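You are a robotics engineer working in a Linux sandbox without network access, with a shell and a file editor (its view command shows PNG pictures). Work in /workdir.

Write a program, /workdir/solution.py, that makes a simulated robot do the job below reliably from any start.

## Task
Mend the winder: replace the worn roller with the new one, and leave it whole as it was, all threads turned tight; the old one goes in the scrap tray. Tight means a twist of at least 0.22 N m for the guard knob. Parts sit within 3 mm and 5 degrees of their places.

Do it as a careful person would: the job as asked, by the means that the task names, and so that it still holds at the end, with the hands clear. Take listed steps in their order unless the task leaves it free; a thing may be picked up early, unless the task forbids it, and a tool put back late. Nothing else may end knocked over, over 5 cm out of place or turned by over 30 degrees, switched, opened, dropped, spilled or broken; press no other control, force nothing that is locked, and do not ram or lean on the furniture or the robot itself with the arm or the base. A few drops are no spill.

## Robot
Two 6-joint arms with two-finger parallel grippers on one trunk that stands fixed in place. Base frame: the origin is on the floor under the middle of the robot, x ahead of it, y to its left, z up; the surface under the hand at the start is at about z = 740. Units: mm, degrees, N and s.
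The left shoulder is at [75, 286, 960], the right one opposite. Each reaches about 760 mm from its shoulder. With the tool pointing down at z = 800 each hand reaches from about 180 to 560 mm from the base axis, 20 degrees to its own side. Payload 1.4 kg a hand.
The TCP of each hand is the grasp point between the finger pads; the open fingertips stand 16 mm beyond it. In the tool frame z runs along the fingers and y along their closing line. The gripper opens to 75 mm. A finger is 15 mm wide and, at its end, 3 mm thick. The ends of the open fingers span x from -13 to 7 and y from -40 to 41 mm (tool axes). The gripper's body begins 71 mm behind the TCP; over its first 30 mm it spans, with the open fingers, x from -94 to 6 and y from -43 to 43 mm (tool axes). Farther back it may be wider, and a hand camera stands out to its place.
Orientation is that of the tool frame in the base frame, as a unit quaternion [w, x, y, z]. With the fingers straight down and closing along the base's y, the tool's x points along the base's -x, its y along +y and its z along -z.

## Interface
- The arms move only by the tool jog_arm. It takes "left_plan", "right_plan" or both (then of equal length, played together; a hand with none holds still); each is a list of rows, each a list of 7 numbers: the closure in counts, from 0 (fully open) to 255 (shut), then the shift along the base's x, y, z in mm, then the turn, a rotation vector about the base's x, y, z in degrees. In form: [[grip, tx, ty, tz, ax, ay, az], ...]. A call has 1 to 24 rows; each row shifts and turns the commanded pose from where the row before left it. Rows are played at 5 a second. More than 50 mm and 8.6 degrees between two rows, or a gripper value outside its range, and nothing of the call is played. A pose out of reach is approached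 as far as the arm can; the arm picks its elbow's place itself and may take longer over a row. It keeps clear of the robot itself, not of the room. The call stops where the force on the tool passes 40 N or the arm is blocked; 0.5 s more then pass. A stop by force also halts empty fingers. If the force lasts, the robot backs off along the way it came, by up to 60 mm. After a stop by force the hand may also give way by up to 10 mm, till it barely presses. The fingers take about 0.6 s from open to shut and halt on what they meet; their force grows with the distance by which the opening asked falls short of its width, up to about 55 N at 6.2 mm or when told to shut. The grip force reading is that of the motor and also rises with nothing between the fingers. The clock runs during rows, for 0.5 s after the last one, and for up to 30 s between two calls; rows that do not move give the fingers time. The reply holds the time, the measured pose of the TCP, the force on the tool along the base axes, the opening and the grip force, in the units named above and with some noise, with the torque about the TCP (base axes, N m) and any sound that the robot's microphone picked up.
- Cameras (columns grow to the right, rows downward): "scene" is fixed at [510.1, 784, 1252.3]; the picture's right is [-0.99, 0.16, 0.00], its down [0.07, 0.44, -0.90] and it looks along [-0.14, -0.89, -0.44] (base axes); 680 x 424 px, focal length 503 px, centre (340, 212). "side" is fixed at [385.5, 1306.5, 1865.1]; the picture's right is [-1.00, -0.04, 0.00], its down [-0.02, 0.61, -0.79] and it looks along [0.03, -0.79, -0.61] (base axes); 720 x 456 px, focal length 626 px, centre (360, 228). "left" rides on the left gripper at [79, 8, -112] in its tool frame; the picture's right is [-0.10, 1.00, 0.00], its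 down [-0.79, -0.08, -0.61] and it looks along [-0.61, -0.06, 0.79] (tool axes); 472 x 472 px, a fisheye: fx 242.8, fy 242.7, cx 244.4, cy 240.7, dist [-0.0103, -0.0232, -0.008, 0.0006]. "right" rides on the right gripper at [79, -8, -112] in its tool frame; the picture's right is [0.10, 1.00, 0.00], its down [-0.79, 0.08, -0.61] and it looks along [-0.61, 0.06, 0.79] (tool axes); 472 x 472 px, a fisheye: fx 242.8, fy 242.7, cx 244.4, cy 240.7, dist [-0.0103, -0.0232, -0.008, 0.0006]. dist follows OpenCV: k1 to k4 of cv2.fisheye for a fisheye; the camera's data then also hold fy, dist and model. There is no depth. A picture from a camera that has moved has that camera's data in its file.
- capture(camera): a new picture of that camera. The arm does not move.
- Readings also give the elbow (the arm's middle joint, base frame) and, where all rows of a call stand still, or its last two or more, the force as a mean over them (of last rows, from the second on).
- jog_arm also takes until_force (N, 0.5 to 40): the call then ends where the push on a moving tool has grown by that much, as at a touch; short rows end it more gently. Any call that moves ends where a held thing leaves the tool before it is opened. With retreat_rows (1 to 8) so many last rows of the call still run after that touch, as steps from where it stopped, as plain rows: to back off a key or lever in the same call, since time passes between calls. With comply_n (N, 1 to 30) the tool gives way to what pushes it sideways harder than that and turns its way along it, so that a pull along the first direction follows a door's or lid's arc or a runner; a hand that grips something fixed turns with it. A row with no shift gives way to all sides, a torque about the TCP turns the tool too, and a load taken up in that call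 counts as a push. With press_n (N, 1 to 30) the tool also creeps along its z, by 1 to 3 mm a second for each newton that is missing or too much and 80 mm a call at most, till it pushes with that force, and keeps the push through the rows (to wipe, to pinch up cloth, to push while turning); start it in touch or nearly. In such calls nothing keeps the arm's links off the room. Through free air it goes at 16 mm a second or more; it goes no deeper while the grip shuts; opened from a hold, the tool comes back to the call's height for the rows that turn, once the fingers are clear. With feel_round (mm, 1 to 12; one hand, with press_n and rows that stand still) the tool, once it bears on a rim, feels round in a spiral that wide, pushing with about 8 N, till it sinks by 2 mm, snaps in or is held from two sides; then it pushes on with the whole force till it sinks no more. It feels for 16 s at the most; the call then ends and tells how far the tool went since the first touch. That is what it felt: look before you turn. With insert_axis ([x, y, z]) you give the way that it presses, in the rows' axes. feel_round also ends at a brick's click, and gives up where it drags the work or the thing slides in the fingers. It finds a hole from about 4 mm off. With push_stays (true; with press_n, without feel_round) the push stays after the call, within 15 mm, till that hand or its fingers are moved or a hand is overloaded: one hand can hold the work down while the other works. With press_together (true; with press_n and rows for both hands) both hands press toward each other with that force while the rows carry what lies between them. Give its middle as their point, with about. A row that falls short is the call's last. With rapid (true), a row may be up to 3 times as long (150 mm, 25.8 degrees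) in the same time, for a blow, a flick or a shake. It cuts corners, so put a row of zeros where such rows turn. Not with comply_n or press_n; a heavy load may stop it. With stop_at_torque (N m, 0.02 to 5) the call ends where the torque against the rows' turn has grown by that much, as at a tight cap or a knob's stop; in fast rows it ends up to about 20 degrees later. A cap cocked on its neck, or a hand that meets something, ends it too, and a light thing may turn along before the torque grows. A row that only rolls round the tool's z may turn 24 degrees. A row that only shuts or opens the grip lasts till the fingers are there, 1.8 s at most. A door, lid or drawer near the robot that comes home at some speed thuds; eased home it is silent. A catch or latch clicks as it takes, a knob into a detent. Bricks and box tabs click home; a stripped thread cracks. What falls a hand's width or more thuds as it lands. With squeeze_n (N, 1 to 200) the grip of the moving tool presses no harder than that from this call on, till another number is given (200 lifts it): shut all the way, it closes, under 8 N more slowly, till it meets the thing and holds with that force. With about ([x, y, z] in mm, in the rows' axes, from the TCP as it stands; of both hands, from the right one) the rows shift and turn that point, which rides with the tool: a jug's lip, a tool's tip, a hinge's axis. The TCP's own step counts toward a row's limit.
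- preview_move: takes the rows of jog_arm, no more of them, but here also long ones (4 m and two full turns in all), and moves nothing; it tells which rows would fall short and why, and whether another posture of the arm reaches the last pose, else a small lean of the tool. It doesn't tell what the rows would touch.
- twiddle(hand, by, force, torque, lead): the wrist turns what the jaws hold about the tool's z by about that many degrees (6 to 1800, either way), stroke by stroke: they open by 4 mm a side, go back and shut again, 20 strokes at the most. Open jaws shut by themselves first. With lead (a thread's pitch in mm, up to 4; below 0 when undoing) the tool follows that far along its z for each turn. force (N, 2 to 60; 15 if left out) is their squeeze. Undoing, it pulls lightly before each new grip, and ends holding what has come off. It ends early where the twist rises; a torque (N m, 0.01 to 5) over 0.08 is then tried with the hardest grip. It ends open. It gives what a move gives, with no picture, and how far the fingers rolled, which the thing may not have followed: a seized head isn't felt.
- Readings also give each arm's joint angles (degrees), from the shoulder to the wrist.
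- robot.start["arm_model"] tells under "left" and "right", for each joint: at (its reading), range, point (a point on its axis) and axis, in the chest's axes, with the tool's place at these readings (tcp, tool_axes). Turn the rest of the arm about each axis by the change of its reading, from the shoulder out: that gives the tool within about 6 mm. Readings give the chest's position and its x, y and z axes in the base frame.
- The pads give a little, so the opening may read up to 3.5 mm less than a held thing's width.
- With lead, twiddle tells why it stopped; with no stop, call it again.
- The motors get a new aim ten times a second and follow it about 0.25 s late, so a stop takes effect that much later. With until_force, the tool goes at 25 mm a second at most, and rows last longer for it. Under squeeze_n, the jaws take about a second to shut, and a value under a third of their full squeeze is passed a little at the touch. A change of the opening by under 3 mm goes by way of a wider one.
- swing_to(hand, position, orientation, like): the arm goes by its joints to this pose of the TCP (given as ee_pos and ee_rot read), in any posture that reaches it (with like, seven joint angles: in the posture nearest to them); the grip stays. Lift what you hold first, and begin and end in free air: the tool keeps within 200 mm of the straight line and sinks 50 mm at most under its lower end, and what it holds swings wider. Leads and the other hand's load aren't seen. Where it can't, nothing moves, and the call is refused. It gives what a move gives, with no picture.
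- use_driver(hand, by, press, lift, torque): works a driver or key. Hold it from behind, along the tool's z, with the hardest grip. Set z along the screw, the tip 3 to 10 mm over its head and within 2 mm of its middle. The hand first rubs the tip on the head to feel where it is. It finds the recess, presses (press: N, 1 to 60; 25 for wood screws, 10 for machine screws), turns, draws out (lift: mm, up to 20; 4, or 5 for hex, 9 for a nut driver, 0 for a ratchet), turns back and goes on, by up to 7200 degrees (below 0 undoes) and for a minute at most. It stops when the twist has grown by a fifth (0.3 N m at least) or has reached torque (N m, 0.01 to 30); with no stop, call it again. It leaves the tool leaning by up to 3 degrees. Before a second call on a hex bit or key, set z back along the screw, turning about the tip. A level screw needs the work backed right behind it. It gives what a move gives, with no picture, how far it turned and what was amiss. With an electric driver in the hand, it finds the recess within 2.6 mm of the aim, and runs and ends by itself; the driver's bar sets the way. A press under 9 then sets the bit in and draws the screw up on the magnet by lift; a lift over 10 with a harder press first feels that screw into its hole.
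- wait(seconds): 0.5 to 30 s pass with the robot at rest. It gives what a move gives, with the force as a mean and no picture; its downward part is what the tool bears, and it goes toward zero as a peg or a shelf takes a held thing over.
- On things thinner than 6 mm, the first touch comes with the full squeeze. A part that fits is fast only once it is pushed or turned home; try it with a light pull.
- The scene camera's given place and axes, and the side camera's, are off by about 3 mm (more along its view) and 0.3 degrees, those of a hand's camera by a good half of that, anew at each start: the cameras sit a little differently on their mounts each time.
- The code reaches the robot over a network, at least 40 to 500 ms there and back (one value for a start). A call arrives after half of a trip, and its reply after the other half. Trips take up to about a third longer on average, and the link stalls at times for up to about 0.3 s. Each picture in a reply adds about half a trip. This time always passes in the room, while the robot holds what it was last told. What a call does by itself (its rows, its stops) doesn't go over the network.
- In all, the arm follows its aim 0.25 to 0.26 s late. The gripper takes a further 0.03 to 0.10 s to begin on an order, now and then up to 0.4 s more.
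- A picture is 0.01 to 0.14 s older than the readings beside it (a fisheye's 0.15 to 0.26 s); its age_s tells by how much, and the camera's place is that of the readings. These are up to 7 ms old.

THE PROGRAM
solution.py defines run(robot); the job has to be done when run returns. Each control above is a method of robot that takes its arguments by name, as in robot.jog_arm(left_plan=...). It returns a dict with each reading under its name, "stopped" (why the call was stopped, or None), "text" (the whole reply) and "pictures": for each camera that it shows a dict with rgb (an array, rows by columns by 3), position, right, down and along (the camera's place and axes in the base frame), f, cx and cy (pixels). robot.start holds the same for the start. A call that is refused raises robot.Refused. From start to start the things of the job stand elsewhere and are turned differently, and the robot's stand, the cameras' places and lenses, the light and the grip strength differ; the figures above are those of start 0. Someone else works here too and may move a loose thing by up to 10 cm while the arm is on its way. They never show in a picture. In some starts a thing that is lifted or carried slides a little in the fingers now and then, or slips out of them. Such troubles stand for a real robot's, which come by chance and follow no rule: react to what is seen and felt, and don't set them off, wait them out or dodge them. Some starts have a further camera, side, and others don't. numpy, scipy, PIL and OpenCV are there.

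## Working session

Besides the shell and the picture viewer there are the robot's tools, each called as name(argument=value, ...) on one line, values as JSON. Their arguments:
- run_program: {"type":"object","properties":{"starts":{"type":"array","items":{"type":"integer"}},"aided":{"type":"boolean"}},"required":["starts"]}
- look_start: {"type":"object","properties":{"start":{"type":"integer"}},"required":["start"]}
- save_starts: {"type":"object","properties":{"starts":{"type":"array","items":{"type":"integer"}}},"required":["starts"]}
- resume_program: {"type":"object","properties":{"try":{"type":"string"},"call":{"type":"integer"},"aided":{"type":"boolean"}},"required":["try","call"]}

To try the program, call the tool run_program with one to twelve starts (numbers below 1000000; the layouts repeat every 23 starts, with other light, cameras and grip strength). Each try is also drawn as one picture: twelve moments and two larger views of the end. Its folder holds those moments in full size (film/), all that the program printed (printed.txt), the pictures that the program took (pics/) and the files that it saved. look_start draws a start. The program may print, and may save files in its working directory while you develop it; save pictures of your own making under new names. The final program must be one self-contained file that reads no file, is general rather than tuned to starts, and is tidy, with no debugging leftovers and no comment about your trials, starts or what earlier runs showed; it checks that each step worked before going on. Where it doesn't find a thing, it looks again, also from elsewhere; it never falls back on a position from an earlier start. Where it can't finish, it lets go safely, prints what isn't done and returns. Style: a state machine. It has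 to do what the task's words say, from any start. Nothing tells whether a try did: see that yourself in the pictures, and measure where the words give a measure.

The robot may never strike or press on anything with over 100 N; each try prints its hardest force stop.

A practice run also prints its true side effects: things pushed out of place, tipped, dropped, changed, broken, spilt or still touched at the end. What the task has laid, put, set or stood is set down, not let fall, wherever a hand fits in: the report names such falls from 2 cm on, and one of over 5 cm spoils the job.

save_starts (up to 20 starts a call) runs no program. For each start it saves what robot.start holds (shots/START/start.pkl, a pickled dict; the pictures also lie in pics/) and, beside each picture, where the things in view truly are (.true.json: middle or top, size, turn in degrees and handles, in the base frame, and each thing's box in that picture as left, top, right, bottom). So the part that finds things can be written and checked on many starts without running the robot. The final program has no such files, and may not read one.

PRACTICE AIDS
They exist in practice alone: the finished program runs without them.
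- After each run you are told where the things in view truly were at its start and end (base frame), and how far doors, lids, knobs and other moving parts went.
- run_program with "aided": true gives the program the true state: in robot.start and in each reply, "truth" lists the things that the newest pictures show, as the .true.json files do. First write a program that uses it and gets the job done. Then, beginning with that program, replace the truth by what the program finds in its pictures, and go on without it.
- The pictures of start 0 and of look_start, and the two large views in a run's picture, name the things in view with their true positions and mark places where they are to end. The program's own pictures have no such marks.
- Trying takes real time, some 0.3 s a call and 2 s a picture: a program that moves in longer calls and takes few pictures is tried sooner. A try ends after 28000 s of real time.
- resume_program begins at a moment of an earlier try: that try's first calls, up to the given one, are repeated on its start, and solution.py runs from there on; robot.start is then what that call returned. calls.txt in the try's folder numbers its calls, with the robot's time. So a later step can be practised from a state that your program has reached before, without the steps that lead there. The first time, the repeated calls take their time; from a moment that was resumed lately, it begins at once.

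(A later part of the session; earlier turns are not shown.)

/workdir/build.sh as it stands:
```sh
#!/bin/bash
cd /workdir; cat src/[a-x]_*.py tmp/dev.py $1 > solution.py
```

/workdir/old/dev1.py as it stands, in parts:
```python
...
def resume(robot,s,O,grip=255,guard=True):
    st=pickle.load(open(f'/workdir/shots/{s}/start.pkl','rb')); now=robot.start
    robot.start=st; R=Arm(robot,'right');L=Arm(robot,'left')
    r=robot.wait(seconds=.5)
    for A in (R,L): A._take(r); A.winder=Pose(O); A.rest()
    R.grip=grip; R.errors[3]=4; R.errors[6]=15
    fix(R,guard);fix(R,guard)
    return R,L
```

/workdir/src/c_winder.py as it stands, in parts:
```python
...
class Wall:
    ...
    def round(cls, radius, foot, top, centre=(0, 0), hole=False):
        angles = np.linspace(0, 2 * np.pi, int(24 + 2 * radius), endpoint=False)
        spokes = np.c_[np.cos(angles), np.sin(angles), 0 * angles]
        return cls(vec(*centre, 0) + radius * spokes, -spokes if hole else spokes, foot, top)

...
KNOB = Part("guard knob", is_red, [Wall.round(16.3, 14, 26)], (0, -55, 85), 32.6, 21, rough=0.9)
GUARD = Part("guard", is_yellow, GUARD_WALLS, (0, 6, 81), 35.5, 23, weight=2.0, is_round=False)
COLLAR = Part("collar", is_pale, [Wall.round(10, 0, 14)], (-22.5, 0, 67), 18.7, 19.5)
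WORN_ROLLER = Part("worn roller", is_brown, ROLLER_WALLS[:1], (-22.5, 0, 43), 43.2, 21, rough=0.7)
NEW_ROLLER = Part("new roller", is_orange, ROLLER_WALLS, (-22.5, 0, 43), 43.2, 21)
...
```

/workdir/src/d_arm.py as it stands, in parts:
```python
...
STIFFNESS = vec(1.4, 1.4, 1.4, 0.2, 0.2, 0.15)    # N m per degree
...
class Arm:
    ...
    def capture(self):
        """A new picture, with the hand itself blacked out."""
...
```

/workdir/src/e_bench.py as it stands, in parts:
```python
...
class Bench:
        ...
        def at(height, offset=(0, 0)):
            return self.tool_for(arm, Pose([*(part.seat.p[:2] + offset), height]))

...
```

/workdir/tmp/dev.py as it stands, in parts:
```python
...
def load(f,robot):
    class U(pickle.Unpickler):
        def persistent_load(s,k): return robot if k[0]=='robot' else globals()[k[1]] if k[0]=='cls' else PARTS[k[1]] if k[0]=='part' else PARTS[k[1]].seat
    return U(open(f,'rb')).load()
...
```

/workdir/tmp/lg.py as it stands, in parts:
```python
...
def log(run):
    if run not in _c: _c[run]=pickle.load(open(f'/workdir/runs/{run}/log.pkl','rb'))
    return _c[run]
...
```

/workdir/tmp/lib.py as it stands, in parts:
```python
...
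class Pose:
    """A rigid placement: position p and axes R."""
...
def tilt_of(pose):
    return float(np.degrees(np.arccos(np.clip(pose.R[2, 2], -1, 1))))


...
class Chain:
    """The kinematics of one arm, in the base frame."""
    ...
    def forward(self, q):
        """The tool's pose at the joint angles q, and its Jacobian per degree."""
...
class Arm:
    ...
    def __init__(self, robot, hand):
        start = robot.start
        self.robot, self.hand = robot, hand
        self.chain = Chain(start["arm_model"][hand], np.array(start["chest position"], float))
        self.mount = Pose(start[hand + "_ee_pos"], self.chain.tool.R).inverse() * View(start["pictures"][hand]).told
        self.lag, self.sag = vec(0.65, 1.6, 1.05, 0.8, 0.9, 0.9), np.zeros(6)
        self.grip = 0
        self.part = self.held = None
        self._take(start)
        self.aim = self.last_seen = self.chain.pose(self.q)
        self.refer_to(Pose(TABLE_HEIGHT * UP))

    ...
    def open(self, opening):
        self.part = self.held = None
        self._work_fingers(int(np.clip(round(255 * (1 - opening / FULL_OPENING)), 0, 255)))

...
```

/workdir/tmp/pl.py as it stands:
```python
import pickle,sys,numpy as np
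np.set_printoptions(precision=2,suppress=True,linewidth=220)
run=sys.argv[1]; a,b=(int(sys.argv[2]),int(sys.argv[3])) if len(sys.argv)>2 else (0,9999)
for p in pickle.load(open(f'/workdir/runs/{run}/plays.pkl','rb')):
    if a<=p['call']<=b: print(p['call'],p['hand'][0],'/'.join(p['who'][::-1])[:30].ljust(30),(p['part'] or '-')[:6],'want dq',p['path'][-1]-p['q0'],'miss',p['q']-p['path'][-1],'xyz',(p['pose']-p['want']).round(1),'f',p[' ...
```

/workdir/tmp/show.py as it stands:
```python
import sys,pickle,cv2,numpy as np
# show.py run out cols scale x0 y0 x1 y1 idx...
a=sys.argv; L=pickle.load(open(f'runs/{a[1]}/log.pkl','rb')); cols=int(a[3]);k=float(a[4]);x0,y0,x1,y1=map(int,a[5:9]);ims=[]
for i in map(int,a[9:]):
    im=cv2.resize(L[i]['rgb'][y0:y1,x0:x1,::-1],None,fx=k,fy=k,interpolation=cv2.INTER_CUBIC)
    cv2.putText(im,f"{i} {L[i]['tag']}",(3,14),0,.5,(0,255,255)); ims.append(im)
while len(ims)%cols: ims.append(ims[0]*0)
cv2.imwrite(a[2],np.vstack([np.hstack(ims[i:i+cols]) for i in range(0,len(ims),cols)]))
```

```bash
cd /workdir && cat > tmp/tr.py <<'EOF'
from lg import *
import sys,json
# tr.py run name a b : truth of a part in the winder frame against the estimate in the hand
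run,name,a,b=sys.argv[1],sys.argv[2],int(sys.argv[3]),int(sys.argv[4])
L=log(run); o=None
for l in L:
    for t in l['truth'] or []:
        if t['name']=='scrap tray' and o is None: o=np.array(t.get('centre',t.get('top')))[:2]-(0,290)
o=np.r_[o,740]
for i,l in enumerate(L):
    if a<=i<=b:
        T=[(np.array(t['centre'])-o,t['tilt']) for t in l['truth'] or [] if t['name']==name]
        e=''
        if l['held']:
            p=Pose(l['tp'],l['tR'])*Pose(*l['held']); part=[q for q in (KNOB,GUARD,COLLAR,WORN_ROLLER,NEW_ROLLER) if q.name==l['part']][0]
            c={'guard knob':(0,0,13),'guard':(0,-28,12)}.get(part.name,part.middle); e=f'est {p.at(c).round(1)} tilt {tilt_of(p):.1f}'
        print(i,l['call'],l['hand'][0],l['tag'][-18:],'tool',l['tp'].round(1),'gap',l['gap'],'true',*[f'{c} t{t}' for c,t in T],e)
EOF
cd tmp; python tr.py 018_start22 'worn roller' 25 30; python pl.py 018_start22 151 163 | cut -c1-200; echo; python tr.py 018_start11 'worn roller' 25 30;  python pl.py 018_start11 162 172 | cut -c1-200; echo; python tr.py 018_start16 'roller guard' 12 19;  python pl.py 018_start16 130 146 | cut -c1-200
```

```text
25 142 r orn_roller pick_up tool [-22.1   1.1  64.5] gap 43.7 true [-22.   0.  55.] t0 
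26 146 r _roller check_hold tool [-23.5   0.7 125.7] gap 43.7 true [-23.  -1. 116.] t1 est [-23.7  -1.6 116.3] tilt 0.7
27 147 r _roller check_hold tool [-23.5   0.6 125.7] gap 43.7 true [-23.  -1. 116.] t1 est [-23.7  -1.7 116.3] tilt 0.7
28 150 r _roller check_hold tool [-132.6  171.    56. ] gap 43.7 true [-129.  165.   44.] t1 est [-130.7  169.7   46.6] tilt 0.5
29 160 l p_worn_roller find tool [-125.8  172.1   65.5] gap 59.9 true [-129.  165.   12.] t0 
30 162 l orn_roller pick_up tool [-135.3  162.    19.5] gap 59.9 true [-130.  145.   22.] t90 
151 r line/through/follow            worn r want dq [-0.16  2.51  2.18 -5.15 -0.25 -0.09] miss [-0.04 -0.11  0.44 -0.23  0.05  0.09] xyz [-0.6 -1.4 -0.8] f [-0.9, -0.6, -0.5]
152 r line/through/follow            worn r want dq [-0.    0.76  0.29 -1.04 -0.   -0.  ] miss [ 0.04 -0.51  0.29 -0.2   0.02 -0.01] xyz [0.3 0.7 2.3] f [-1.5, -0.8, 0.2]
153 r line/through/follow            worn r want dq [-0.    0.27  0.1  -0.36 -0.   -0.  ] miss [ 0.01 -0.25 -0.11  0.24 -0.    0.  ] xyz [0.3 0.5 2.2] f [-0.3, 0.0, 1.5]
154 r line/through/follow            worn r want dq [-0.    0.25  0.09 -0.33 -0.   -0.  ] miss [-0.05 -0.25 -0.07  0.35 -0.02  0.01] xyz [ 0.1 -0.3  2.1] f [-1.6, -1.7, 0.4]
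156 r line/through/follow            - want dq [ 0.   -4.58 -2.85  7.42  0.   -0.  ] miss [-0.01  0.75 -0.13  0.12  0.01 -0.1 ] xyz [-0.9 -1.5 -4.5] f [-0.4, -0.7, -0.3]
157 r travel/swing/follow            - want dq [-70.93 -49.65  31.24   9.17  -3.01 -10.6 ] miss [ 0.06 -0.56  0.27  0.14  0.1  -0.1 ] xyz [-1.8  0.5  1.1] f [-0.9, 0.3, 0.0]
159 l travel/swing/follow            - want dq [ 64.17  34.7   -5.82 -25.7   10.4   65.11] miss [-0.01  0.24 -0.14  0.38 -0.09 -0.21] xyz [-1.   1.  -0.9] f [0.9, 0.5, -0.3]
161 l line/through/follow            - want dq [ 1.34  5.48  3.27 -9.8   0.4   1.48] miss [ 0.4   0.08  0.2  -0.21 -0.41  0.53] xyz [-3.4 -2.2 -1. ] f [-0.6, 0.3, -0.4]

25 156 r orn_roller pick_up tool [-22.9   1.4  64.3] gap 43.5 true [-22.   0.  55.] t0 
26 158 r _roller check_hold tool [-24.    1.3 124.4] gap 43.5 true [-23.   0. 115.] t0 est [-23.6  -0.1 115.1] tilt 0.3
27 159 r _roller check_hold tool [-23.9   1.4 124.5] gap 43.5 true [-23.   0. 115.] t0 est [-23.5  -0.  115.1] tilt 0.3
28 162 r _roller check_hold tool [-133.6   79.    51.6] gap 43.5 true [-132.   77.   42.] t1 est [-133.3   77.5   42.3] tilt 0.9
29 168 r _roller check_hold tool [-134.    78.1  127.9] gap 42.7 true [-133.   77.  109.] t1 est [-133.6   76.6  118.6] tilt 1.0
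30 170 r _roller check_hold tool [-128.5   80.2   55.6] gap 42.7 true [-128.   79.   37.] t3 est [-131.7   78.4   43.6] tilt 0.5
163 r line/through/follow            worn r want dq [-0.07  2.37  1.42 -4.66  0.08  0.2 ] miss [ 0.06 -0.24  0.12  0.88  0.02  0.2 ] xyz [-2.8 -2.3  1.3] f [-0.5, -0.5, 0.2]
164 r line/through/follow            worn r want dq [ 0.    0.96  0.43 -1.39  0.    0.  ] miss [ 0.09 -0.89 -0.46  1.38  0.    0.  ] xyz [-0.5  0.5  8.4] f [-1.3, -0.6, 3.7]
165 r line/through/follow            worn r want dq [ 0.    0.92  0.41 -1.33  0.    0.  ] miss [ 0.04 -0.99 -0.31  1.21 -0.01  0.  ] xyz [-0.2  0.3  8.5] f [-0.3, 0.1, 4.1]
166 r line/through/follow            worn r want dq [ 0.    0.93  0.42 -1.35  0.    0.  ] miss [-0.01 -0.93 -0.41  1.36  0.   -0.  ] xyz [ 0.  -0.1  8.5] f [0.2, 0.0, 4.7]
167 r line/through/follow            worn r want dq [ -0.    -7.64 -10.48  18.12  -0.    -0.  ] miss [-0.17  0.15  0.3  -0.11 -0.11 -0.2 ] xyz [-0.2 -1.7 -2.4] f [1.0, 1.1, -1.0]
169 r travel/swing/follow            worn r want dq [-1.17  7.64  2.82 -9.28 -2.38 -0.96] miss [ 0.11  0.15  0.47 -0.22  0.26 -0.04] xyz [-1.7 -1.6 -3.1] f [-0.3, 1.1, -1.6]
171 r line/through/follow            worn r want dq [  2.08  -3.03   9.81 -11.31   4.55   1.8 ] miss [-0.05  0.17  0.21 -0.04 -0.23 -0.11] xyz [-1.3 -1.1 -2.1] f [0.2, 0.2, -1.2]
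172 r line/through/follow            worn r want dq [ 0.    0.59  0.3  -0.89  0.    0.  ] miss [ 0.03 -0.2   0.25 -0.15 -0.01  0.01] xyz [-0.4 -0.   0.5] f [-0.8, -0.5, 1.2]

12 119 r f_guard hover_over tool [ -2.8   6.4 149.1] gap 52.6 true [  0. -22.  93.] t0 
13 121 r _off_guard pick_up tool [ -3.1   3.8 104.1] gap 52.6 true [  0. -22.  93.] t0 
14 128 r _off_guard pick_up tool [ -2.    6.8 104.5] gap 35.4 true [  1. -23.  93.] t0 
15 130 r f_guard check_hold tool [ -2.9   6.  128.3] gap 35.4 true [  0. -23. 117.] t0 est [ -1.  -22.8 116.8] tilt 0.3
16 131 r f_guard check_hold tool [ -2.9   5.9 128.3] gap 35.4 true [  0. -23. 117.] t0 est [ -1.  -22.9 116.8] tilt 0.3
17 134 r f_guard check_hold tool [-131.9   13.6   56. ] gap 35.4 true [-129.  -16.   45.] t1 est [-130.4  -16.2   46.4] tilt 0.8
18 140 r f_guard check_hold tool [-125.4   19.1  129.9] gap 35.4 true [-122.  -10.  118.] t2 est [-123.9  -10.4  119.7] tilt 2.4
19 142 r f_guard check_hold tool [-132.7  155.5   58.4] gap 35.4 true [-128.  124.   44.] t1 est [-131.3  125.7   48.8] tilt 0.5
132 r travel/swing/follow            guard want dq [ 11.35 -22.21  39.34 -16.94   0.89  11.35] miss [ 0.19 -0.03  0.18 -1.28 -0.11  0.26] xyz [ 2.1  4.3 -0.7] f [0.7, -0.6, -1.8]
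133 r travel/swing/follow            guard want dq [ -0.19   6.19   5.61 -10.66   0.11  -0.26] miss [ 0.31 -0.4   0.83 -1.4  -0.02  0.06] xyz [-0.4  2.4 -0.8] f [-0.6, 0.7, -1.6]
135 r line/through/follow            guard want dq [-0.39  4.06  0.93 -4.26 -0.23 -0.03] miss [ 0.38  0.13  0.06 -0.94 -0.17  0.13] xyz [ 0.2  4.2 -1.1] f [-1.3, -0.7, -2.2]
136 r line/through/follow            guard want dq [ 0.    0.9   0.27 -1.17  0.    0.  ] miss [ 0.03 -0.77 -0.19 -0.32 -0.07 -0.01] xyz [3.6 4.  5.2] f [0.1, -0.4, 1.6]
137 r line/through/follow            guard want dq [ 0.    0.73  0.22 -0.95  0.    0.  ] miss [-0.03 -0.71 -0.24  0.92 -0.03  0.01] xyz [0.2 0.1 5.1] f [-0.3, 0.6, 1.4]
138 r line/through/follow            guard want dq [ 0.    0.72  0.21 -0.93  0.    0.  ] miss [ 0.02 -0.7  -0.25  0.97 -0.01 -0.  ] xyz [-0.1  0.1  5.1] f [1.2, -0.4, 2.9]
139 r line/through/follow            guard want dq [ -0.   -11.29  -9.21  20.5   -0.    -0.  ] miss [-0.22 -0.11  0.13 -0.25  0.01 -0.19] xyz [ 1.4 -0.8  0.1] f [-0.3, 0.4, -1.0]
141 r travel/swing/follow            guard want dq [ 12.02  29.91 -32.99   6.16   0.99  12.22] miss [ 0.24 -0.44  0.27 -0.51 -0.07  0.18] xyz [-0.8  2.9  2.3] f [-1.5, -2.5, -1.5]
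143 r line/through/follow            guard want dq [-0.36  2.6   2.25 -4.35  0.09 -0.14] miss [ 0.12 -0.54  0.47 -1.21 -0.21  0.14] xyz [1.  4.4 2.3] f [-2.2, -2.6, -1.3]
144 r line/through/follow            guard want dq [ 0.    0.96  0.51 -1.48  0.    0.  ] miss [ 0.09 -0.69 -0.5   0.4   0.   -0.  ] xyz [1.4 3.4 7.5] f [-2.9, -3.7, 0.3]
145 r line/through/follow            guard want dq [ 0.    0.75  0.39 -1.13  0.    0.  ] miss [ 0.12 -0.68 -0.5   1.09  0.1   0.11] xyz [-0.3  1.   7.3] f [-1.6, -3.2, 2.6]
146 r line/through/follow            guard want dq [ 0.    0.73  0.38 -1.11  0.    0.  ] miss [ 0.04 -0.74 -0.38  1.11 -0.01  0.  ] xyz [-0.3  0.2  7.4] f [-0.5, -3.3, 1.1]
```

```bash
cd /workdir/tmp; grep -v '^$' ../runs/018_start6/printed.txt | sed -n '/STATE fit_knob/,/does not catch/p' | cut -c1-150 | head -32; python tr.py 018_start6 'guard knob' 57 69; python pl.py 018_start6 330 362 | cut -c1-200; cd ..; python tmp/show.py 018_start22 tmp/o1.png 2 2 100 120 380 360 29 30;  python tmp/show.py 018_start6 tmp/o2.png 2 2 100 120 380 360 62 66; python -c "
import cv2,numpy as np
cv2.imwrite('tmp/o.png',np.vstack([cv2.imread('tmp/o1.png'),cv2.imread('tmp/o2.png')]))"
```

```text
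STATE fit_knob call 293 t 537.7 lag [0.62 1.68 1.48 1.83 1.14 0.92] sag [-0.22  0.18 -0.43 -0.8   0.19 -0.19]
  pic 56 call 294 r n 173 d 2.0 at [ -1.4   6.3 146.1] 0
   strokes (np.int64(-60), np.int64(120), 5)
  pic 57 call 298 r n 107 d 3.5 at [-131.3 -170.6   63. ] 15
  pic 58 call 300 r n 89 d 0.8 at [-135.2 -172.8   19.8] 15
  pic 59 call 304 r n 85 d 0.3 at [-137.1 -172.2   20.4] 15
   grasp guard knob 1.0 [ 0.79 -1.51 -0.    0.   -0.    0.  ] lean 5 yaw 15.000000000000002 gap 32.7
  pic 60 call 306 r n 91 d 1.1 at [-134.3 -172.4   50.2] 15
   hold guard knob 0.97 [-0.33 -0.05  0.29 -0.01 -0.44  0.  ]
  pic 61 call 310 r n 190 d 1.7 at [  3.5 -54.7 126.1] 30
   hold guard knob 0.97 [-0.61 -0.1   0.78 -0.02  0.26  0.  ]
  pic 62 call 312 r n 190 d 1.4 at [  2.9 -53.2 115.2] 30
   over True [  0.81 -54.67  95.32]
   on [  4.98 -53.55  93.55]
   turned [ -3.66 -59.9   93.24]
   pull 6.2 [0.2, -0.6, -0.3]
  pic 63 call 320 r n 194 d 2.0 at [  3.6 -53.8 115.6] 30
   over True [  0.27 -54.81  95.08]
   on [  5.02 -54.65  93.53]
   turned [ -4.17 -60.22  93.47]
   pull 7.8 [2.6, 0.6, 0.6]
  pic 64 call 333 r n 189 d 0.4 at [  6.3 -53.1 117.5] 30
   over False [  3.53 -54.73  95.94]
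   on [  3.91 -56.76  93.66]
   turned [ -0.67 -61.36  93.46]
   pull 10.0 [2.3, 0.2, 0.7]
  pic 65 call 349 r n 194 d 0.7 at [  3.2 -53.5 116.2] 30
   over True [ -0.8  -55.03  95.96]
   on [  6.43 -55.43  93.83]
   turned [ -0.65 -65.27  90.56]
   pull 8.7 [3.8, 0.4, 0.3]
  pic 66 call 356 r n 194 d 0.4 at [  5.8 -52.6 116.5] 30
57 298 r fit_knob find tool [-131.3 -170.6   63. ] gap 49.8 true [-135. -169.   13.] t0 
58 300 r fit_knob pick_up tool [-135.2 -172.8   19.8] gap 49.8 true [-135. -169.   13.] t0 
59 304 r fit_knob pick_up tool [-137.1 -172.2   20.4] gap 32.7 true [-135. -171.   13.] t1 
60 306 r it_knob check_hold tool [-134.3 -172.4   50.2] gap 32.7 true [-131. -171.   43.] t1 est [-133.9 -173.4   42.9] tilt 0.2
61 310 r it_knob check_hold tool [  3.5 -54.7 126.1] gap 32.7 true [  4. -56. 118.] t2 est [  4.2 -55.7 118.7] tilt 1.2
62 312 r _knob start_thread tool [  2.9 -53.2 115.2] gap 32.7 true [  2. -54. 108.] t1 est [  3.6 -54.1 107.8] tilt 1.0
63 320 r _knob start_thread tool [  3.6 -53.8 115.6] gap 32.7 true [  6. -55. 108.] t1 est [  4.3 -54.7 108.2] tilt 1.2
64 333 r _knob start_thread tool [  6.3 -53.1 117.5] gap 32.7 true [  7. -54. 110.] t1 est [  7.1 -54.  110.1] tilt 1.4
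65 349 r _knob start_thread tool [  3.2 -53.5 116.2] gap 32.7 true [  5. -54. 108.] t1 est [  3.9 -54.4 108.8] tilt 1.3
66 356 r _knob start_thread tool [  5.8 -52.6 116.5] gap 32.7 true [  7. -54. 109.] t1 est [  6.5 -53.5 109.1] tilt 1.3
67 363 r _knob start_thread tool [  5.6 -54.5 118. ] gap 32.7 true [  7. -56. 110.] t2 est [  6.4 -55.4 110.6] tilt 1.5
68 379 r it_knob check_hold tool [  4.4 -66.3 130.1] gap 32.7 true [  5. -68. 122.] t3 est [  3.5 -67.2 122.8] tilt 2.4
69 383 r it_knob check_hold tool [-131.1  -70.3   51.3] gap 32.7 true [-131.  -73.   44.] t1 est [-132.1  -70.9   43.9] tilt 0.5
330 r comes_off/through/follow       guard  want dq [-0.   -0.22 -0.98  1.19 -0.    0.  ] miss [-0.06  0.32 -1.01  0.43 -0.01 -0.  ] xyz [ 2.4 -0.1  1.8] f [2.6, 0.6, 0.6]
331 r line/through/follow            guard  want dq [-0.   -0.14 -0.89  1.03 -0.    0.  ] miss [ 0.03  0.39 -0.28  0.28 -0.01 -0.  ] xyz [-0.6  0.2 -1.8] f [0.2, -0.3, -0.6]
332 r line/through/follow            guard  want dq [  4.73   3.08  -3.89  -3.82  -6.85 -84.32] miss [-0.02 -0.22  0.26 -1.39  0.04  0.22] xyz [5.  1.  0.2] f [-2.5, 0.3, 0.2]
334 r start_thread/trim/_nudge       guard  want dq [ 0.   -0.54  1.44  0.    0.    0.  ] miss [-0.02  0.22  0.01 -0.24  0.01 -0.  ] xyz [ 0.6 -0.  -1.8] f [0.0, 0.3, -0.4]
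335 r start_thread/trim/_nudge       guard  want dq [0.   0.   0.   0.   0.   0.32] miss [-0.05  0.13 -0.25 -0.16  0.02  0.18] xyz [ 1.6  0.  -0.1] f [-1.7, 0.2, -0.5]
336 r start_thread/trim/_nudge       guard  want dq [0.   0.   0.   0.48 0.   0.  ] miss [-0.09  0.08  0.02  0.37 -0.3   0.1 ] xyz [-1.9 -0.2 -0.6] f [-1.6, -0.9, -0.1]
337 r start_thread/trim/_nudge       guard  want dq [ 0.    0.   -0.48  0.    0.    0.  ] miss [-0.01 -0.02  0.48 -0.17  0.    0.  ] xyz [-1.4 -0.4 -1.8] f [-1.6, -0.4, 0.3]
338 r start_thread/trim/_nudge       guard  want dq [ 0.   -0.44  0.    0.    0.   -0.22] miss [ 0.    0.27  0.3  -0.13 -0.    0.02] xyz [-1.3 -0.2 -3.4] f [1.1, -0.1, -0.8]
339 r start_thread/trim/_nudge       guard  want dq [ 0.   -0.49  0.    0.    0.    0.  ] miss [-0.02  0.47 -0.01  0.    0.01 -0.  ] xyz [-0.8 -0.4 -3.6] f [0.6, 0.1, -0.8]
340 r start_thread/trim/_nudge       guard  want dq [ 0.   -0.45  0.    0.   -0.42 -0.96] miss [ 0.02  0.37  0.06  0.04  0.11 -0.14] xyz [-1.1 -0.5 -3.1] f [0.7, -0.1, -1.0]
341 r start_thread/trim/_nudge       guard  want dq [ 0.    0.   -0.41  0.    0.    0.48] miss [-0.01  0.08  0.26  0.07  0.01 -0.07] xyz [-1.5 -0.5 -1.6] f [0.1, 0.5, -0.1]
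342 r start_thread/trim/_nudge       guard  want dq [ 0.   -0.41  0.    0.    0.    0.  ] miss [-0.04  0.23  0.1  -0.02 -0.02  0.01] xyz [-0.8 -0.4 -2.2] f [0.3, 0.6, -0.9]
343 r start_thread/trim/_nudge       guard  want dq [ 0.    0.   -0.35  0.    0.    0.33] miss [ 0.01  0.1  -0.15 -0.3   0.1   0.07] xyz [ 1.8  0.3 -0.3] f [0.7, 0.0, -0.4]
344 r line/through/follow            guard  want dq [ 0.24  0.74 -0.04  0.15  0.47 -0.34] miss [-0.1  -0.36 -0.08 -0.16  0.45  0.04] xyz [ 2.2 -1.7  3.1] f [-1.4, -1.3, 0.3]
345 r turn_to/through/follow         guard  want dq [-4.65 -3.67  7.13  0.82  6.09 84.94] miss [-0.2  -0.23 -0.03 -0.13  0.19 -0.93] xyz [ 0.9 -2.4  1.8] f [0.4, -0.1, 1.0]
346 r comes_off/through/follow       guard  want dq [-0.   -0.23 -0.96  1.19 -0.    0.  ] miss [-0.   -0.02 -0.9   0.23  0.1  -0.  ] xyz [3.3 0.1 4. ] f [2.3, 0.2, 0.7]
347 r line/through/follow            guard  want dq [-0.   -0.14 -0.88  1.02 -0.    0.  ] miss [-0.05 -0.14 -0.54  0.01  0.01 -0.01] xyz [ 2.7 -0.1  3.4] f [3.8, 1.6, 0.1]
348 r line/through/follow            guard  want dq [  5.08   3.63  -3.07  -2.48  -6.84 -83.96] miss [-0.19  0.03  0.11 -1.52 -0.15  0.06] xyz [ 5.9  0.3 -1.2] f [1.9, 0.8, -0.5]
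350 r start_thread/trim/_nudge       guard  want dq [0.   0.   0.   1.22 0.   0.48] miss [-0.    0.07 -0.09 -0.09  0.    0.02] xyz [ 0.7  0.1 -0.2] f [0.4, 0.3, -0.7]
351 r line/through/follow            guard  want dq [ 0.15  0.14  1.   -0.99  0.19 -0.52] miss [-0.14 -0.1  -0.68 -0.87  0.3  -0.08] xyz [ 7.3 -0.4  3.3] f [0.6, 0.6, 0.6]
352 r turn_to/through/follow         guard  want dq [-4.6  -3.02  5.89  2.24  7.25 85.03] miss [-0.18  0.45 -0.56  0.48  0.64 -0.63] xyz [-0.1 -3.6 -1.3] f [2.2, -0.4, 0.2]
353 r comes_off/through/follow       guard  want dq [-0.   -0.23 -0.95  1.18 -0.    0.  ] miss [-0.03  0.18 -0.97  0.26  0.11  0.01] xyz [ 3.3 -0.2  2.7] f [3.8, 0.4, 0.3]
354 r line/through/follow            guard  want dq [-0.   -0.15 -0.87  1.02 -0.    0.  ] miss [-0.01  0.33 -1.23  0.3   0.   -0.  ] xyz [3.8 0.4 2.7] f [3.1, 0.6, 0.4]
355 r line/through/follow            guard  want dq [  5.09   2.95  -2.85  -2.79  -8.3  -84.19] miss [-0.2   0.29 -0.43 -1.21  0.    0.09] xyz [ 6.7 -0.1 -0.9] f [0.6, 0.6, -0.9]
357 r start_thread/trim/_nudge       guard  want dq [ 0.    0.    0.    1.45 -0.48  0.  ] miss [-0.1  -0.04  0.07 -0.07 -0.12 -0.  ] xyz [ 0.1 -0.4 -0. ] f [0.4, 0.5, -0.8]
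358 r line/through/follow            guard  want dq [ 0.27 -0.04  1.44 -1.52  0.56 -0.1 ] miss [-0.05 -0.19 -0.53 -1.06  0.43  0.1 ] xyz [7.5 0.  3.4] f [1.2, 0.8, 1.4]
359 r turn_to/through/follow         guard  want dq [-4.99 -2.88  5.65  2.54  7.23 84.54] miss [-0.14  0.34 -0.12  0.23  0.58 -0.55] xyz [-1.  -3.1 -2.3] f [1.3, 0.0, -0.2]
360 r comes_off/through/follow       guard  want dq [-0.   -0.23 -0.96  1.19 -0.    0.  ] miss [-0.05  0.3  -1.07  0.34  0.08  0.01] xyz [ 3.1 -0.2  2.2] f [3.1, -0.1, 0.7]
361 r line/through/follow            guard  want dq [-0.   -0.14 -0.88  1.02 -0.    0.  ] miss [ 0.03  0.03 -0.73 -0.12 -0.01  0.  ] xyz [3.7 0.7 2.8] f [4.6, 1.4, 0.4]
362 r line/through/follow            guard  want dq [  4.86   2.37  -2.11  -2.99  -8.34 -84.45] miss [-0.06 -0.15  0.02 -1.3  -0.06  0.15] xyz [5.6 1.  0.6] f [0.4, -0.1, -1.0]
```

View /workdir/tmp/o.png

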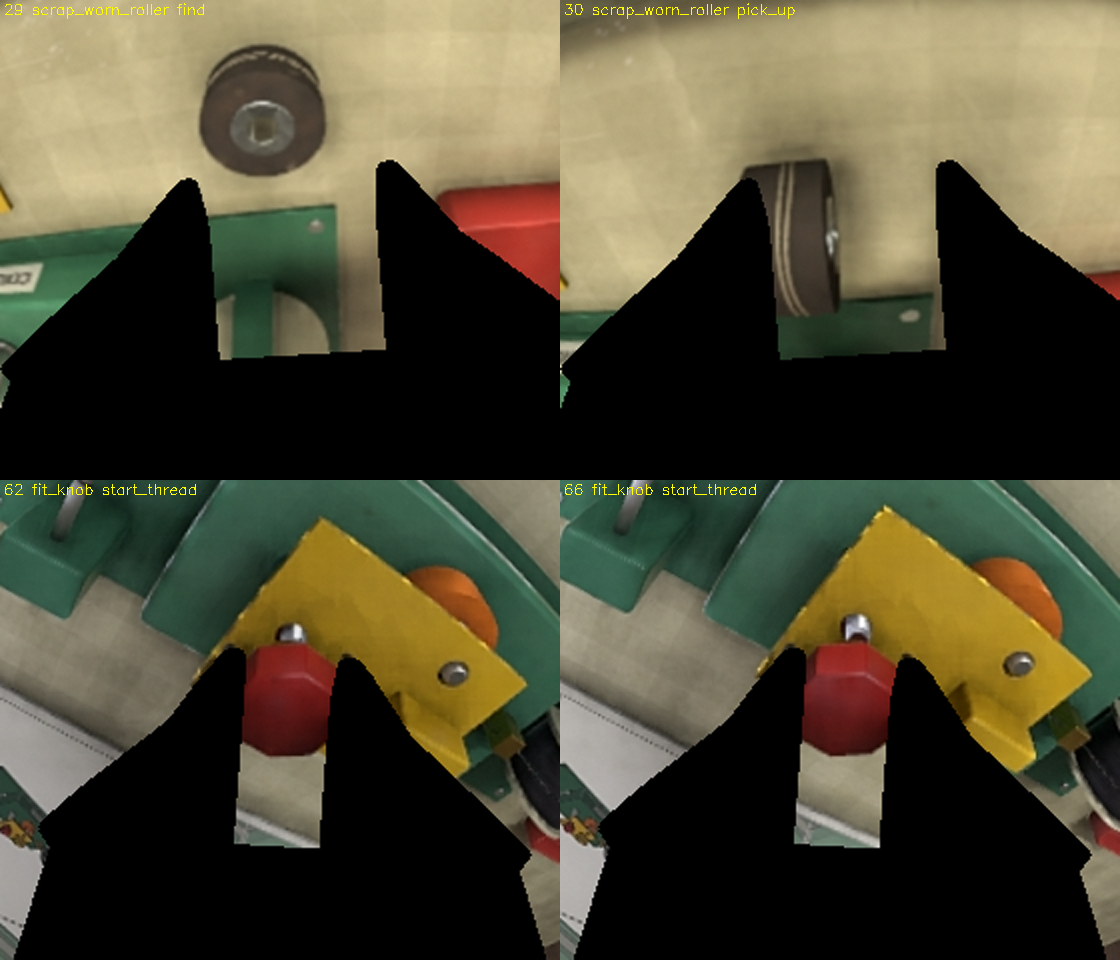

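```bash
cd /workdir/tmp; cat > fr.py <<'EOF'
from lib import *
import pickle,glob,sys
np.set_printoptions(precision=2,suppress=True,linewidth=220)
rows=[]
for d in sorted(glob.glob('/workdir/runs/018_*')):
    s=int(d.split('start')[1]); st=pickle.load(open(f'/workdir/shots/{s}/start.pkl','rb'))
    ch={h:Chain(st['arm_model'][h],np.array(st['chest position'],float)) for h in ('left','right')}
    for p in pickle.load(open(d+'/plays.pkl','rb')):
        w=p['who']; kind='swing' if w[1]=='swing' else 'nudge' if w[0]=='_nudge' else 'back' if w[2]=='take' else 'line' if w[2]=='line' else None
        if kind is None or p['hand']!='right': continue
        if kind=='line' and (p['part'] and p['path'][-1][1]>p['q0'][1]): continue
        path=p['path']; lead=path[-2]-path[-1]
        J=ch['right'].forward(p['q'])[1]; lev=np.degrees(J[2])/1000
        off=p['sag']+(2.0 if p['part']=='guard' else 0)*lev/STIFFNESS
        edge=path[-2]+off-p['q']; dq=p['q']-p['q0']
        for j in range(6):
            if abs(lead[j])>0.9*p['lag'][j] and dq[j]*np.sign(lead[j])>0.25:
                rows.append((s,j,np.sign(lead[j]),edge[j],abs(dq[j]),['swing','nudge','back','line'].index(kind),p['part']=='guard',lev[1],lev[2],lev[3],p['call'],*p['q']))
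R=np.array(rows,float); np.save('fr.npy',R)
for j in range(6):
    print('joint',j)
    for sg in (1,-1):
        out=[]
        for k,name in enumerate(('swing','nudge','back','line')):
            m=(R[:,1]==j)&(R[:,2]==sg)&(R[:,5]==k)&(R[:,6]==0)
            if m.sum()>3:
                res=np.concatenate([R[m&(R[:,0]==s),3]-np.median(R[m&(R[:,0]==s),3]) for s in set(R[m,0])])
                out.append(f'{name} {m.sum()} {np.median(R[m,3]):.2f} sd {R[m,3].std():.2f} in-run {res.std():.2f}')
        m=(R[:,1]==j)&(R[:,2]==sg)&(R[:,6]==1)
        print('  ',sg,' | '.join(out),'| guard',m.sum(),np.median(R[m,3]).round(2))
for j in (1,2,3):
  for sg in (1,-1):
    print(j,sg,np.array([np.median(R[(R[:,0]==s)&(R[:,1]==j)&(R[:,2]==sg)&(R[:,6]==0),3]) for s in sorted(set(R[:,0]))]))
EOF
cat ../src/[a-x]_*.py > lib.py; python fr.py
```

```text
joint 0
   1 swing 59 0.49 sd 0.18 in-run 0.12 | guard 9 0.49
   -1 swing 70 -0.65 sd 0.20 in-run 0.15 | back 107 -0.66 sd 0.11 in-run 0.08 | line 9 -0.60 sd 0.07 in-run 0.00 | guard 5 -0.72
joint 1
   1 swing 99 1.47 sd 0.52 in-run 0.38 | back 11 1.60 sd 0.13 in-run 0.13 | line 61 1.61 sd 0.40 in-run 0.27 | guard 16 1.4
   -1 swing 105 -1.59 sd 0.49 in-run 0.43 | nudge 13 -1.65 sd 0.25 in-run 0.18 | back 47 -2.00 sd 0.18 in-run 0.14 | line 75 -1.78 sd 0.43 in-run 0.33 | guard 27 -1.84
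joint 2
   1 swing 118 0.69 sd 0.55 in-run 0.43 | nudge 10 0.87 sd 0.44 in-run 0.14 | back 49 0.91 sd 0.31 in-run 0.24 | line 65 0.65 sd 0.64 in-run 0.37 | guard 27 0.55
   -1 swing 105 -1.41 sd 0.83 in-run 0.55 | nudge 77 -1.28 sd 0.38 in-run 0.31 | back 11 -1.62 sd 0.19 in-run 0.19 | line 114 -1.37 sd 0.71 in-run 0.49 | guard 25 -1.63
joint 3
   1 swing 95 1.15 sd 0.51 in-run 0.34 | nudge 82 1.00 sd 0.31 in-run 0.24 | back 14 1.33 sd 0.26 in-run 0.26 | line 114 1.02 sd 0.45 in-run 0.33 | guard 30 1.19
   -1 swing 117 -0.99 sd 0.37 in-run 0.32 | nudge 37 -0.90 sd 0.43 in-run 0.38 | back 35 -0.86 sd 0.34 in-run 0.19 | line 62 -1.01 sd 0.43 in-run 0.35 | guard 24 -1.05
joint 4
   1 swing 50 0.95 sd 0.21 in-run 0.14 | nudge 29 0.85 sd 0.17 in-run 0.10 | back 68 0.88 sd 0.19 in-run 0.09 | line 4 0.95 sd 0.16 in-run 0.00 | guard 7 0.87
   -1 swing 34 -0.92 sd 0.13 in-run 0.12 | nudge 41 -0.87 sd 0.14 in-run 0.10 | line 14 -0.93 sd 0.13 in-run 0.07 | guard 3 -0.71
joint 5
   1 swing 70 0.81 sd 0.20 in-run 0.19 | nudge 106 0.82 sd 0.18 in-run 0.13 | back 160 1.39 sd 0.23 in-run 0.14 | guard 19 0.71
   -1 swing 70 -0.99 sd 0.26 in-run 0.20 | nudge 21 -1.16 sd 0.28 in-run 0.12 | back 26 -1.61 sd 0.43 in-run 0.14 | line 9 -0.70 sd 0.20 in-run 0.10 | guard 16 -1.04
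1 1 [2.1  1.35 1.26 1.59 1.64 1.79 1.89 1.52 0.88 1.85 1.48 1.13]
1 -1 [-1.65 -1.63 -1.88   nan -1.77 -1.55 -1.7  -2.14 -2.13 -1.73 -1.55 -2.02]
2 1 [0.63 0.52 0.75 1.1  0.87 0.99 0.41 0.72 1.7  0.46 1.03 0.79]
2 -1 [-1.56 -1.27 -1.33 -1.62 -1.74 -1.18 -1.94 -1.26  0.1  -1.28 -0.93 -1.06]
3 1 [0.84 1.15 1.21 1.33 1.12 0.66 1.43 1.04 0.29 1.33 0.63 1.19]
3 -1 [-1.   -0.88 -0.77 -0.97 -1.08 -1.29 -0.89 -0.98 -1.33 -0.82 -1.09 -0.75]
numpy/_core/fromnumeric.py:3860: RuntimeWarning: Mean of empty slice.
  return _methods._mean(a, axis=axis, dtype=dtype,
numpy/_core/_methods.py:144: RuntimeWarning: invalid value encountered in scalar divide
  ret = ret.dtype.type(ret / rcount)
```

```bash
cd /workdir && cat > tmp/x.py <<'EOF'
def run(robot):
    import pickle
    C=[c for c in pickle.load(open('/workdir/runs/018_start22/calls.pkl','rb')) if c[0]==161][0]
    rows=C[3]['left_plan']; print(np.round(rows,1))
    for i in range(0,len(rows),2):
        r=robot.jog_arm(left_plan=rows[i:i+2]); print(r['t'],r['left_ee_pos'],r['left_ft_force'],r['stopped'],end=' ')
        p=robot.capture(camera='left'); print([(t['centre'],t['tilt']) for t in p['truth'] if 'worn' in t['name']])
EOF
./build.sh tmp/x.py
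```

```text
(no output)
```

resume_program(try="018_start22", call=160, aided=true)

```text
start 22: the program ran to its end; ended at 401 s after 10 calls; force stops 0; side effects: none; picture: runs/020_start22/film.png
truly, at the start (base frame, mm): roller middle [297.0, -307.0, 752.0], turned 78.0 degrees; idler wheel middle [458.0, -150.0, 795.0], turned -90.0 degrees; roller guard middle [435.0, -172.0, 833.0], turned -90.0 degrees; guard knob middle [435.0, -205.0, 838.0], turned -90.0 degrees; worn roller middle [413.0, -150.0, 795.0], turned -90.0 degrees; scrap tray top [435.0, 140.0, 744.0], turned 0.0 degrees; scrap tray middle [435.0, 140.0, 754.0], turned 0.0 degrees; leaflet middle [659.0, -179.0, 873.0], turned -92.0 degrees
truly, at the end (base frame, mm): roller middle [297.0, -307.0, 752.0], turned 78.0 degrees; idler wheel middle [458.0, -150.0, 795.0], turned -90.0 degrees; spacer collar middle [400.0, -91.0, 787.0], turned 28.0 degrees; spacer collar middle [458.0, -150.0, 814.0], turned -90.0 degrees; roller guard middle [306.0, -167.0, 752.0], turned -90.0 degrees; guard knob middle [301.0, -406.0, 753.0], turned -45.0 degrees; worn roller middle [306.0, 15.0, 752.0], turned -30.0 degrees; scrap tray top [435.0, 140.0, 744.0], turned 0.0 degrees; scrap tray middle [435.0, 140.0, 754.0], turned 0.0 degrees; leaflet middle [659.0, -179.0, 873.0], turned -92.0 degrees
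[[ 50.   -6.2   2.3 -11.1   1.2   0.9   0.2]
 [ 50.   -1.8  -0.   -5.8   0.2   0.1   0.1]
 [ 50.    0.1  -0.1  -6.4   0.2  -0.4   0.1]
 [ 50.   -0.8  -1.   -8.2  -0.1  -0.2   0. ]
 [ 50.   -1.1  -1.3  -8.7  -0.2  -0.2   0. ]
 [ 50.   -1.   -1.2  -8.1  -0.2  -0.2   0. ]
 [ 50.   -0.8  -0.9  -6.3  -0.1  -0.1   0. ]
 [ 50.   -1.4  -1.3  -3.1  -0.3   0.3  -0.1]
 [ 50.    0.    0.    0.    0.    0.   -0. ]
 [ 50.    7.7  -3.4  12.4  -1.2  -0.6  -0.4]]
392.2 [304.3, 8.5, 802.3] [0.5, -0.1, 0.9] None [([306.0, 15.0, 752.0], 0)]
394.1 [302.8, 6.6, 786.6] [0.5, 0.2, 1.7] None [([306.0, 15.0, 752.0], 0)]
396.1 [301.0, 3.4, 768.8] [0.7, -0.6, 1.1] None [([306.0, 15.0, 752.0], 0)]
398.0 [300.2, 1.8, 761.4] [1.5, -0.1, 5.0] None [([306.0, 15.0, 752.0], 0)]
399.8 [301.0, 2.2, 762.3] [-0.1, 1.1, 2.1] None [([306.0, 15.0, 752.0], 0)]
```

```bash
cd /workdir/tmp; cat > fr2.py <<'EOF'
from lib import *
import pickle
np.set_printoptions(precision=2,suppress=True,linewidth=220)
R=np.load('fr.npy'); R=R[R[:,6]==0]
from scipy.optimize import least_squares
for s in sorted(set(R[:,0])):
    st=pickle.load(open(f'/workdir/shots/{int(s)}/start.pkl','rb')); ch=Chain(st['arm_model']['right'],np.array(st['chest position'],float))
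    D=R[(R[:,0]==s)&~((R[:,1]==5)&(R[:,5]==2))]
    if len(D)<120: continue
    j=D[:,1].astype(int); sg=D[:,2]; y=D[:,3]; I=np.eye(6)[j]
    Ji=np.array([np.linalg.inv(ch.forward(q)[1])[k] for q,k in zip(D[:,11:17],j)])
    lev=np.c_[D[:,7]*(j==1),D[:,8]*(j==2),D[:,9]*(j==3)]
    out=[]
    for name,A in (('joint',np.c_[I*sg[:,None],I]),('cart',np.c_[I*sg[:,None],Ji]),('cart+load',np.c_[I*sg[:,None],Ji,lev*sg[:,None]]),('joint+load+g',np.c_[I*sg[:,None],I,lev*sg[:,None],lev]),('all',np.c_[I*sg[:,None],Ji,I,lev*sg[:,None],lev])):
        x=least_squares(lambda x:np.r_[A@x-y,0.01*x],np.zeros(A.shape[1]),loss='soft_l1',f_scale=0.2).x; r=A@x-y
        out.append(f"{name} {np.array([1.48*np.median(abs(r[j==k])) for k in (1,2,3)])}")
        if name=='cart+load': keep=x
    print(int(s),len(D),' '.join(out)); print('     ',keep)
EOF
python fr2.py
```

```text
1 343 joint [0.48 0.49 0.34] cart [0.48 0.54 0.3 ] cart+load [0.22 0.49 0.31] joint+load+g [0.23 0.5  0.35] all [0.27 0.45 0.22]
      [ 0.67  0.04  0.6   0.87  0.73  1.07  1.85  0.93 -0.16  0.12 -0.22  0.17 -4.56 -2.27  2.01]
3 308 joint [0.25 0.34 0.33] cart [0.32 0.34 0.29] cart+load [0.27 0.29 0.3 ] joint+load+g [0.2  0.31 0.33] all [0.19 0.29 0.28]
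      [ 0.54  0.32  0.4   0.94  1.    0.71  1.34 -0.35  2.86  0.08 -0.33 -0.11 -3.56 -2.81  1.62]
6 355 joint [0.34 0.42 0.37] cart [0.33 0.41 0.35] cart+load [0.25 0.29 0.33] joint+load+g [0.23 0.36 0.32] all [0.24 0.31 0.24]
      [ 0.57  0.57 -0.31  1.28  0.9   1.03  2.07 -0.19  1.62  0.18 -0.38  0.03 -3.06 -7.83 -5.31]
8 136 joint [0.35 0.16 0.25] cart [0.42 0.16 0.27] cart+load [0.22 0.16 0.22] joint+load+g [0.18 0.24 0.23] all [0.18 0.12 0.15]
      [ 0.66 -0.12  0.91  0.69  0.97  0.82  1.37  2.    0.04  0.28 -0.44  0.02 -4.68 -0.68  8.09]
9 274 joint [0.5  0.42 0.36] cart [0.38 0.48 0.32] cart+load [0.36 0.48 0.27] joint+load+g [0.36 0.48 0.26] all [0.23 0.42 0.25]
      [ 0.42  0.18  1.18  1.13  0.93  0.9   2.82  0.72  2.41  0.24 -0.31 -0.11 -3.92  0.35 -2.8 ]
11 181 joint [0.24 0.35 0.23] cart [0.32 0.32 0.24] cart+load [0.15 0.32 0.23] joint+load+g [0.17 0.31 0.2 ] all [0.15 0.28 0.19]
      [ 0.67  0.27  0.17  1.01  0.94  0.92  1.69 -0.06  2.49  0.12 -0.42 -0.07 -3.69 -3.47 -0.13]
14 156 joint [0.67 1.01 0.53] cart [0.31 0.56 0.27] cart+load [0.28 0.48 0.26] joint+load+g [0.32 0.83 0.51] all [0.3  0.46 0.24]
      [ 0.44  1.01  1.05  0.85  0.91  0.85  1.3  -2.76  1.69  0.12 -0.4  -0.12 -1.74  1.16 -0.45]
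21 139 joint [0.33 0.28 0.28] cart [0.31 0.28 0.24] cart+load [0.17 0.25 0.11] joint+load+g [0.22 0.32 0.15] all [0.19 0.18 0.21]
      [ 0.67  0.17  0.4   0.34  0.91  0.93  1.14 -0.81 -0.15 -0.15 -0.31  0.04 -4.36 -3.19 10.66]
22 134 joint [0.38 0.27 0.17] cart [0.37 0.19 0.11] cart+load [0.21 0.18 0.12] joint+load+g [0.26 0.25 0.18] all [0.2  0.19 0.13]
      [ 0.65  0.04  1.17  0.95  0.84  0.84  1.26 -0.6   3.53  0.12 -0.42  0.08 -4.48  1.08  0.42]
```

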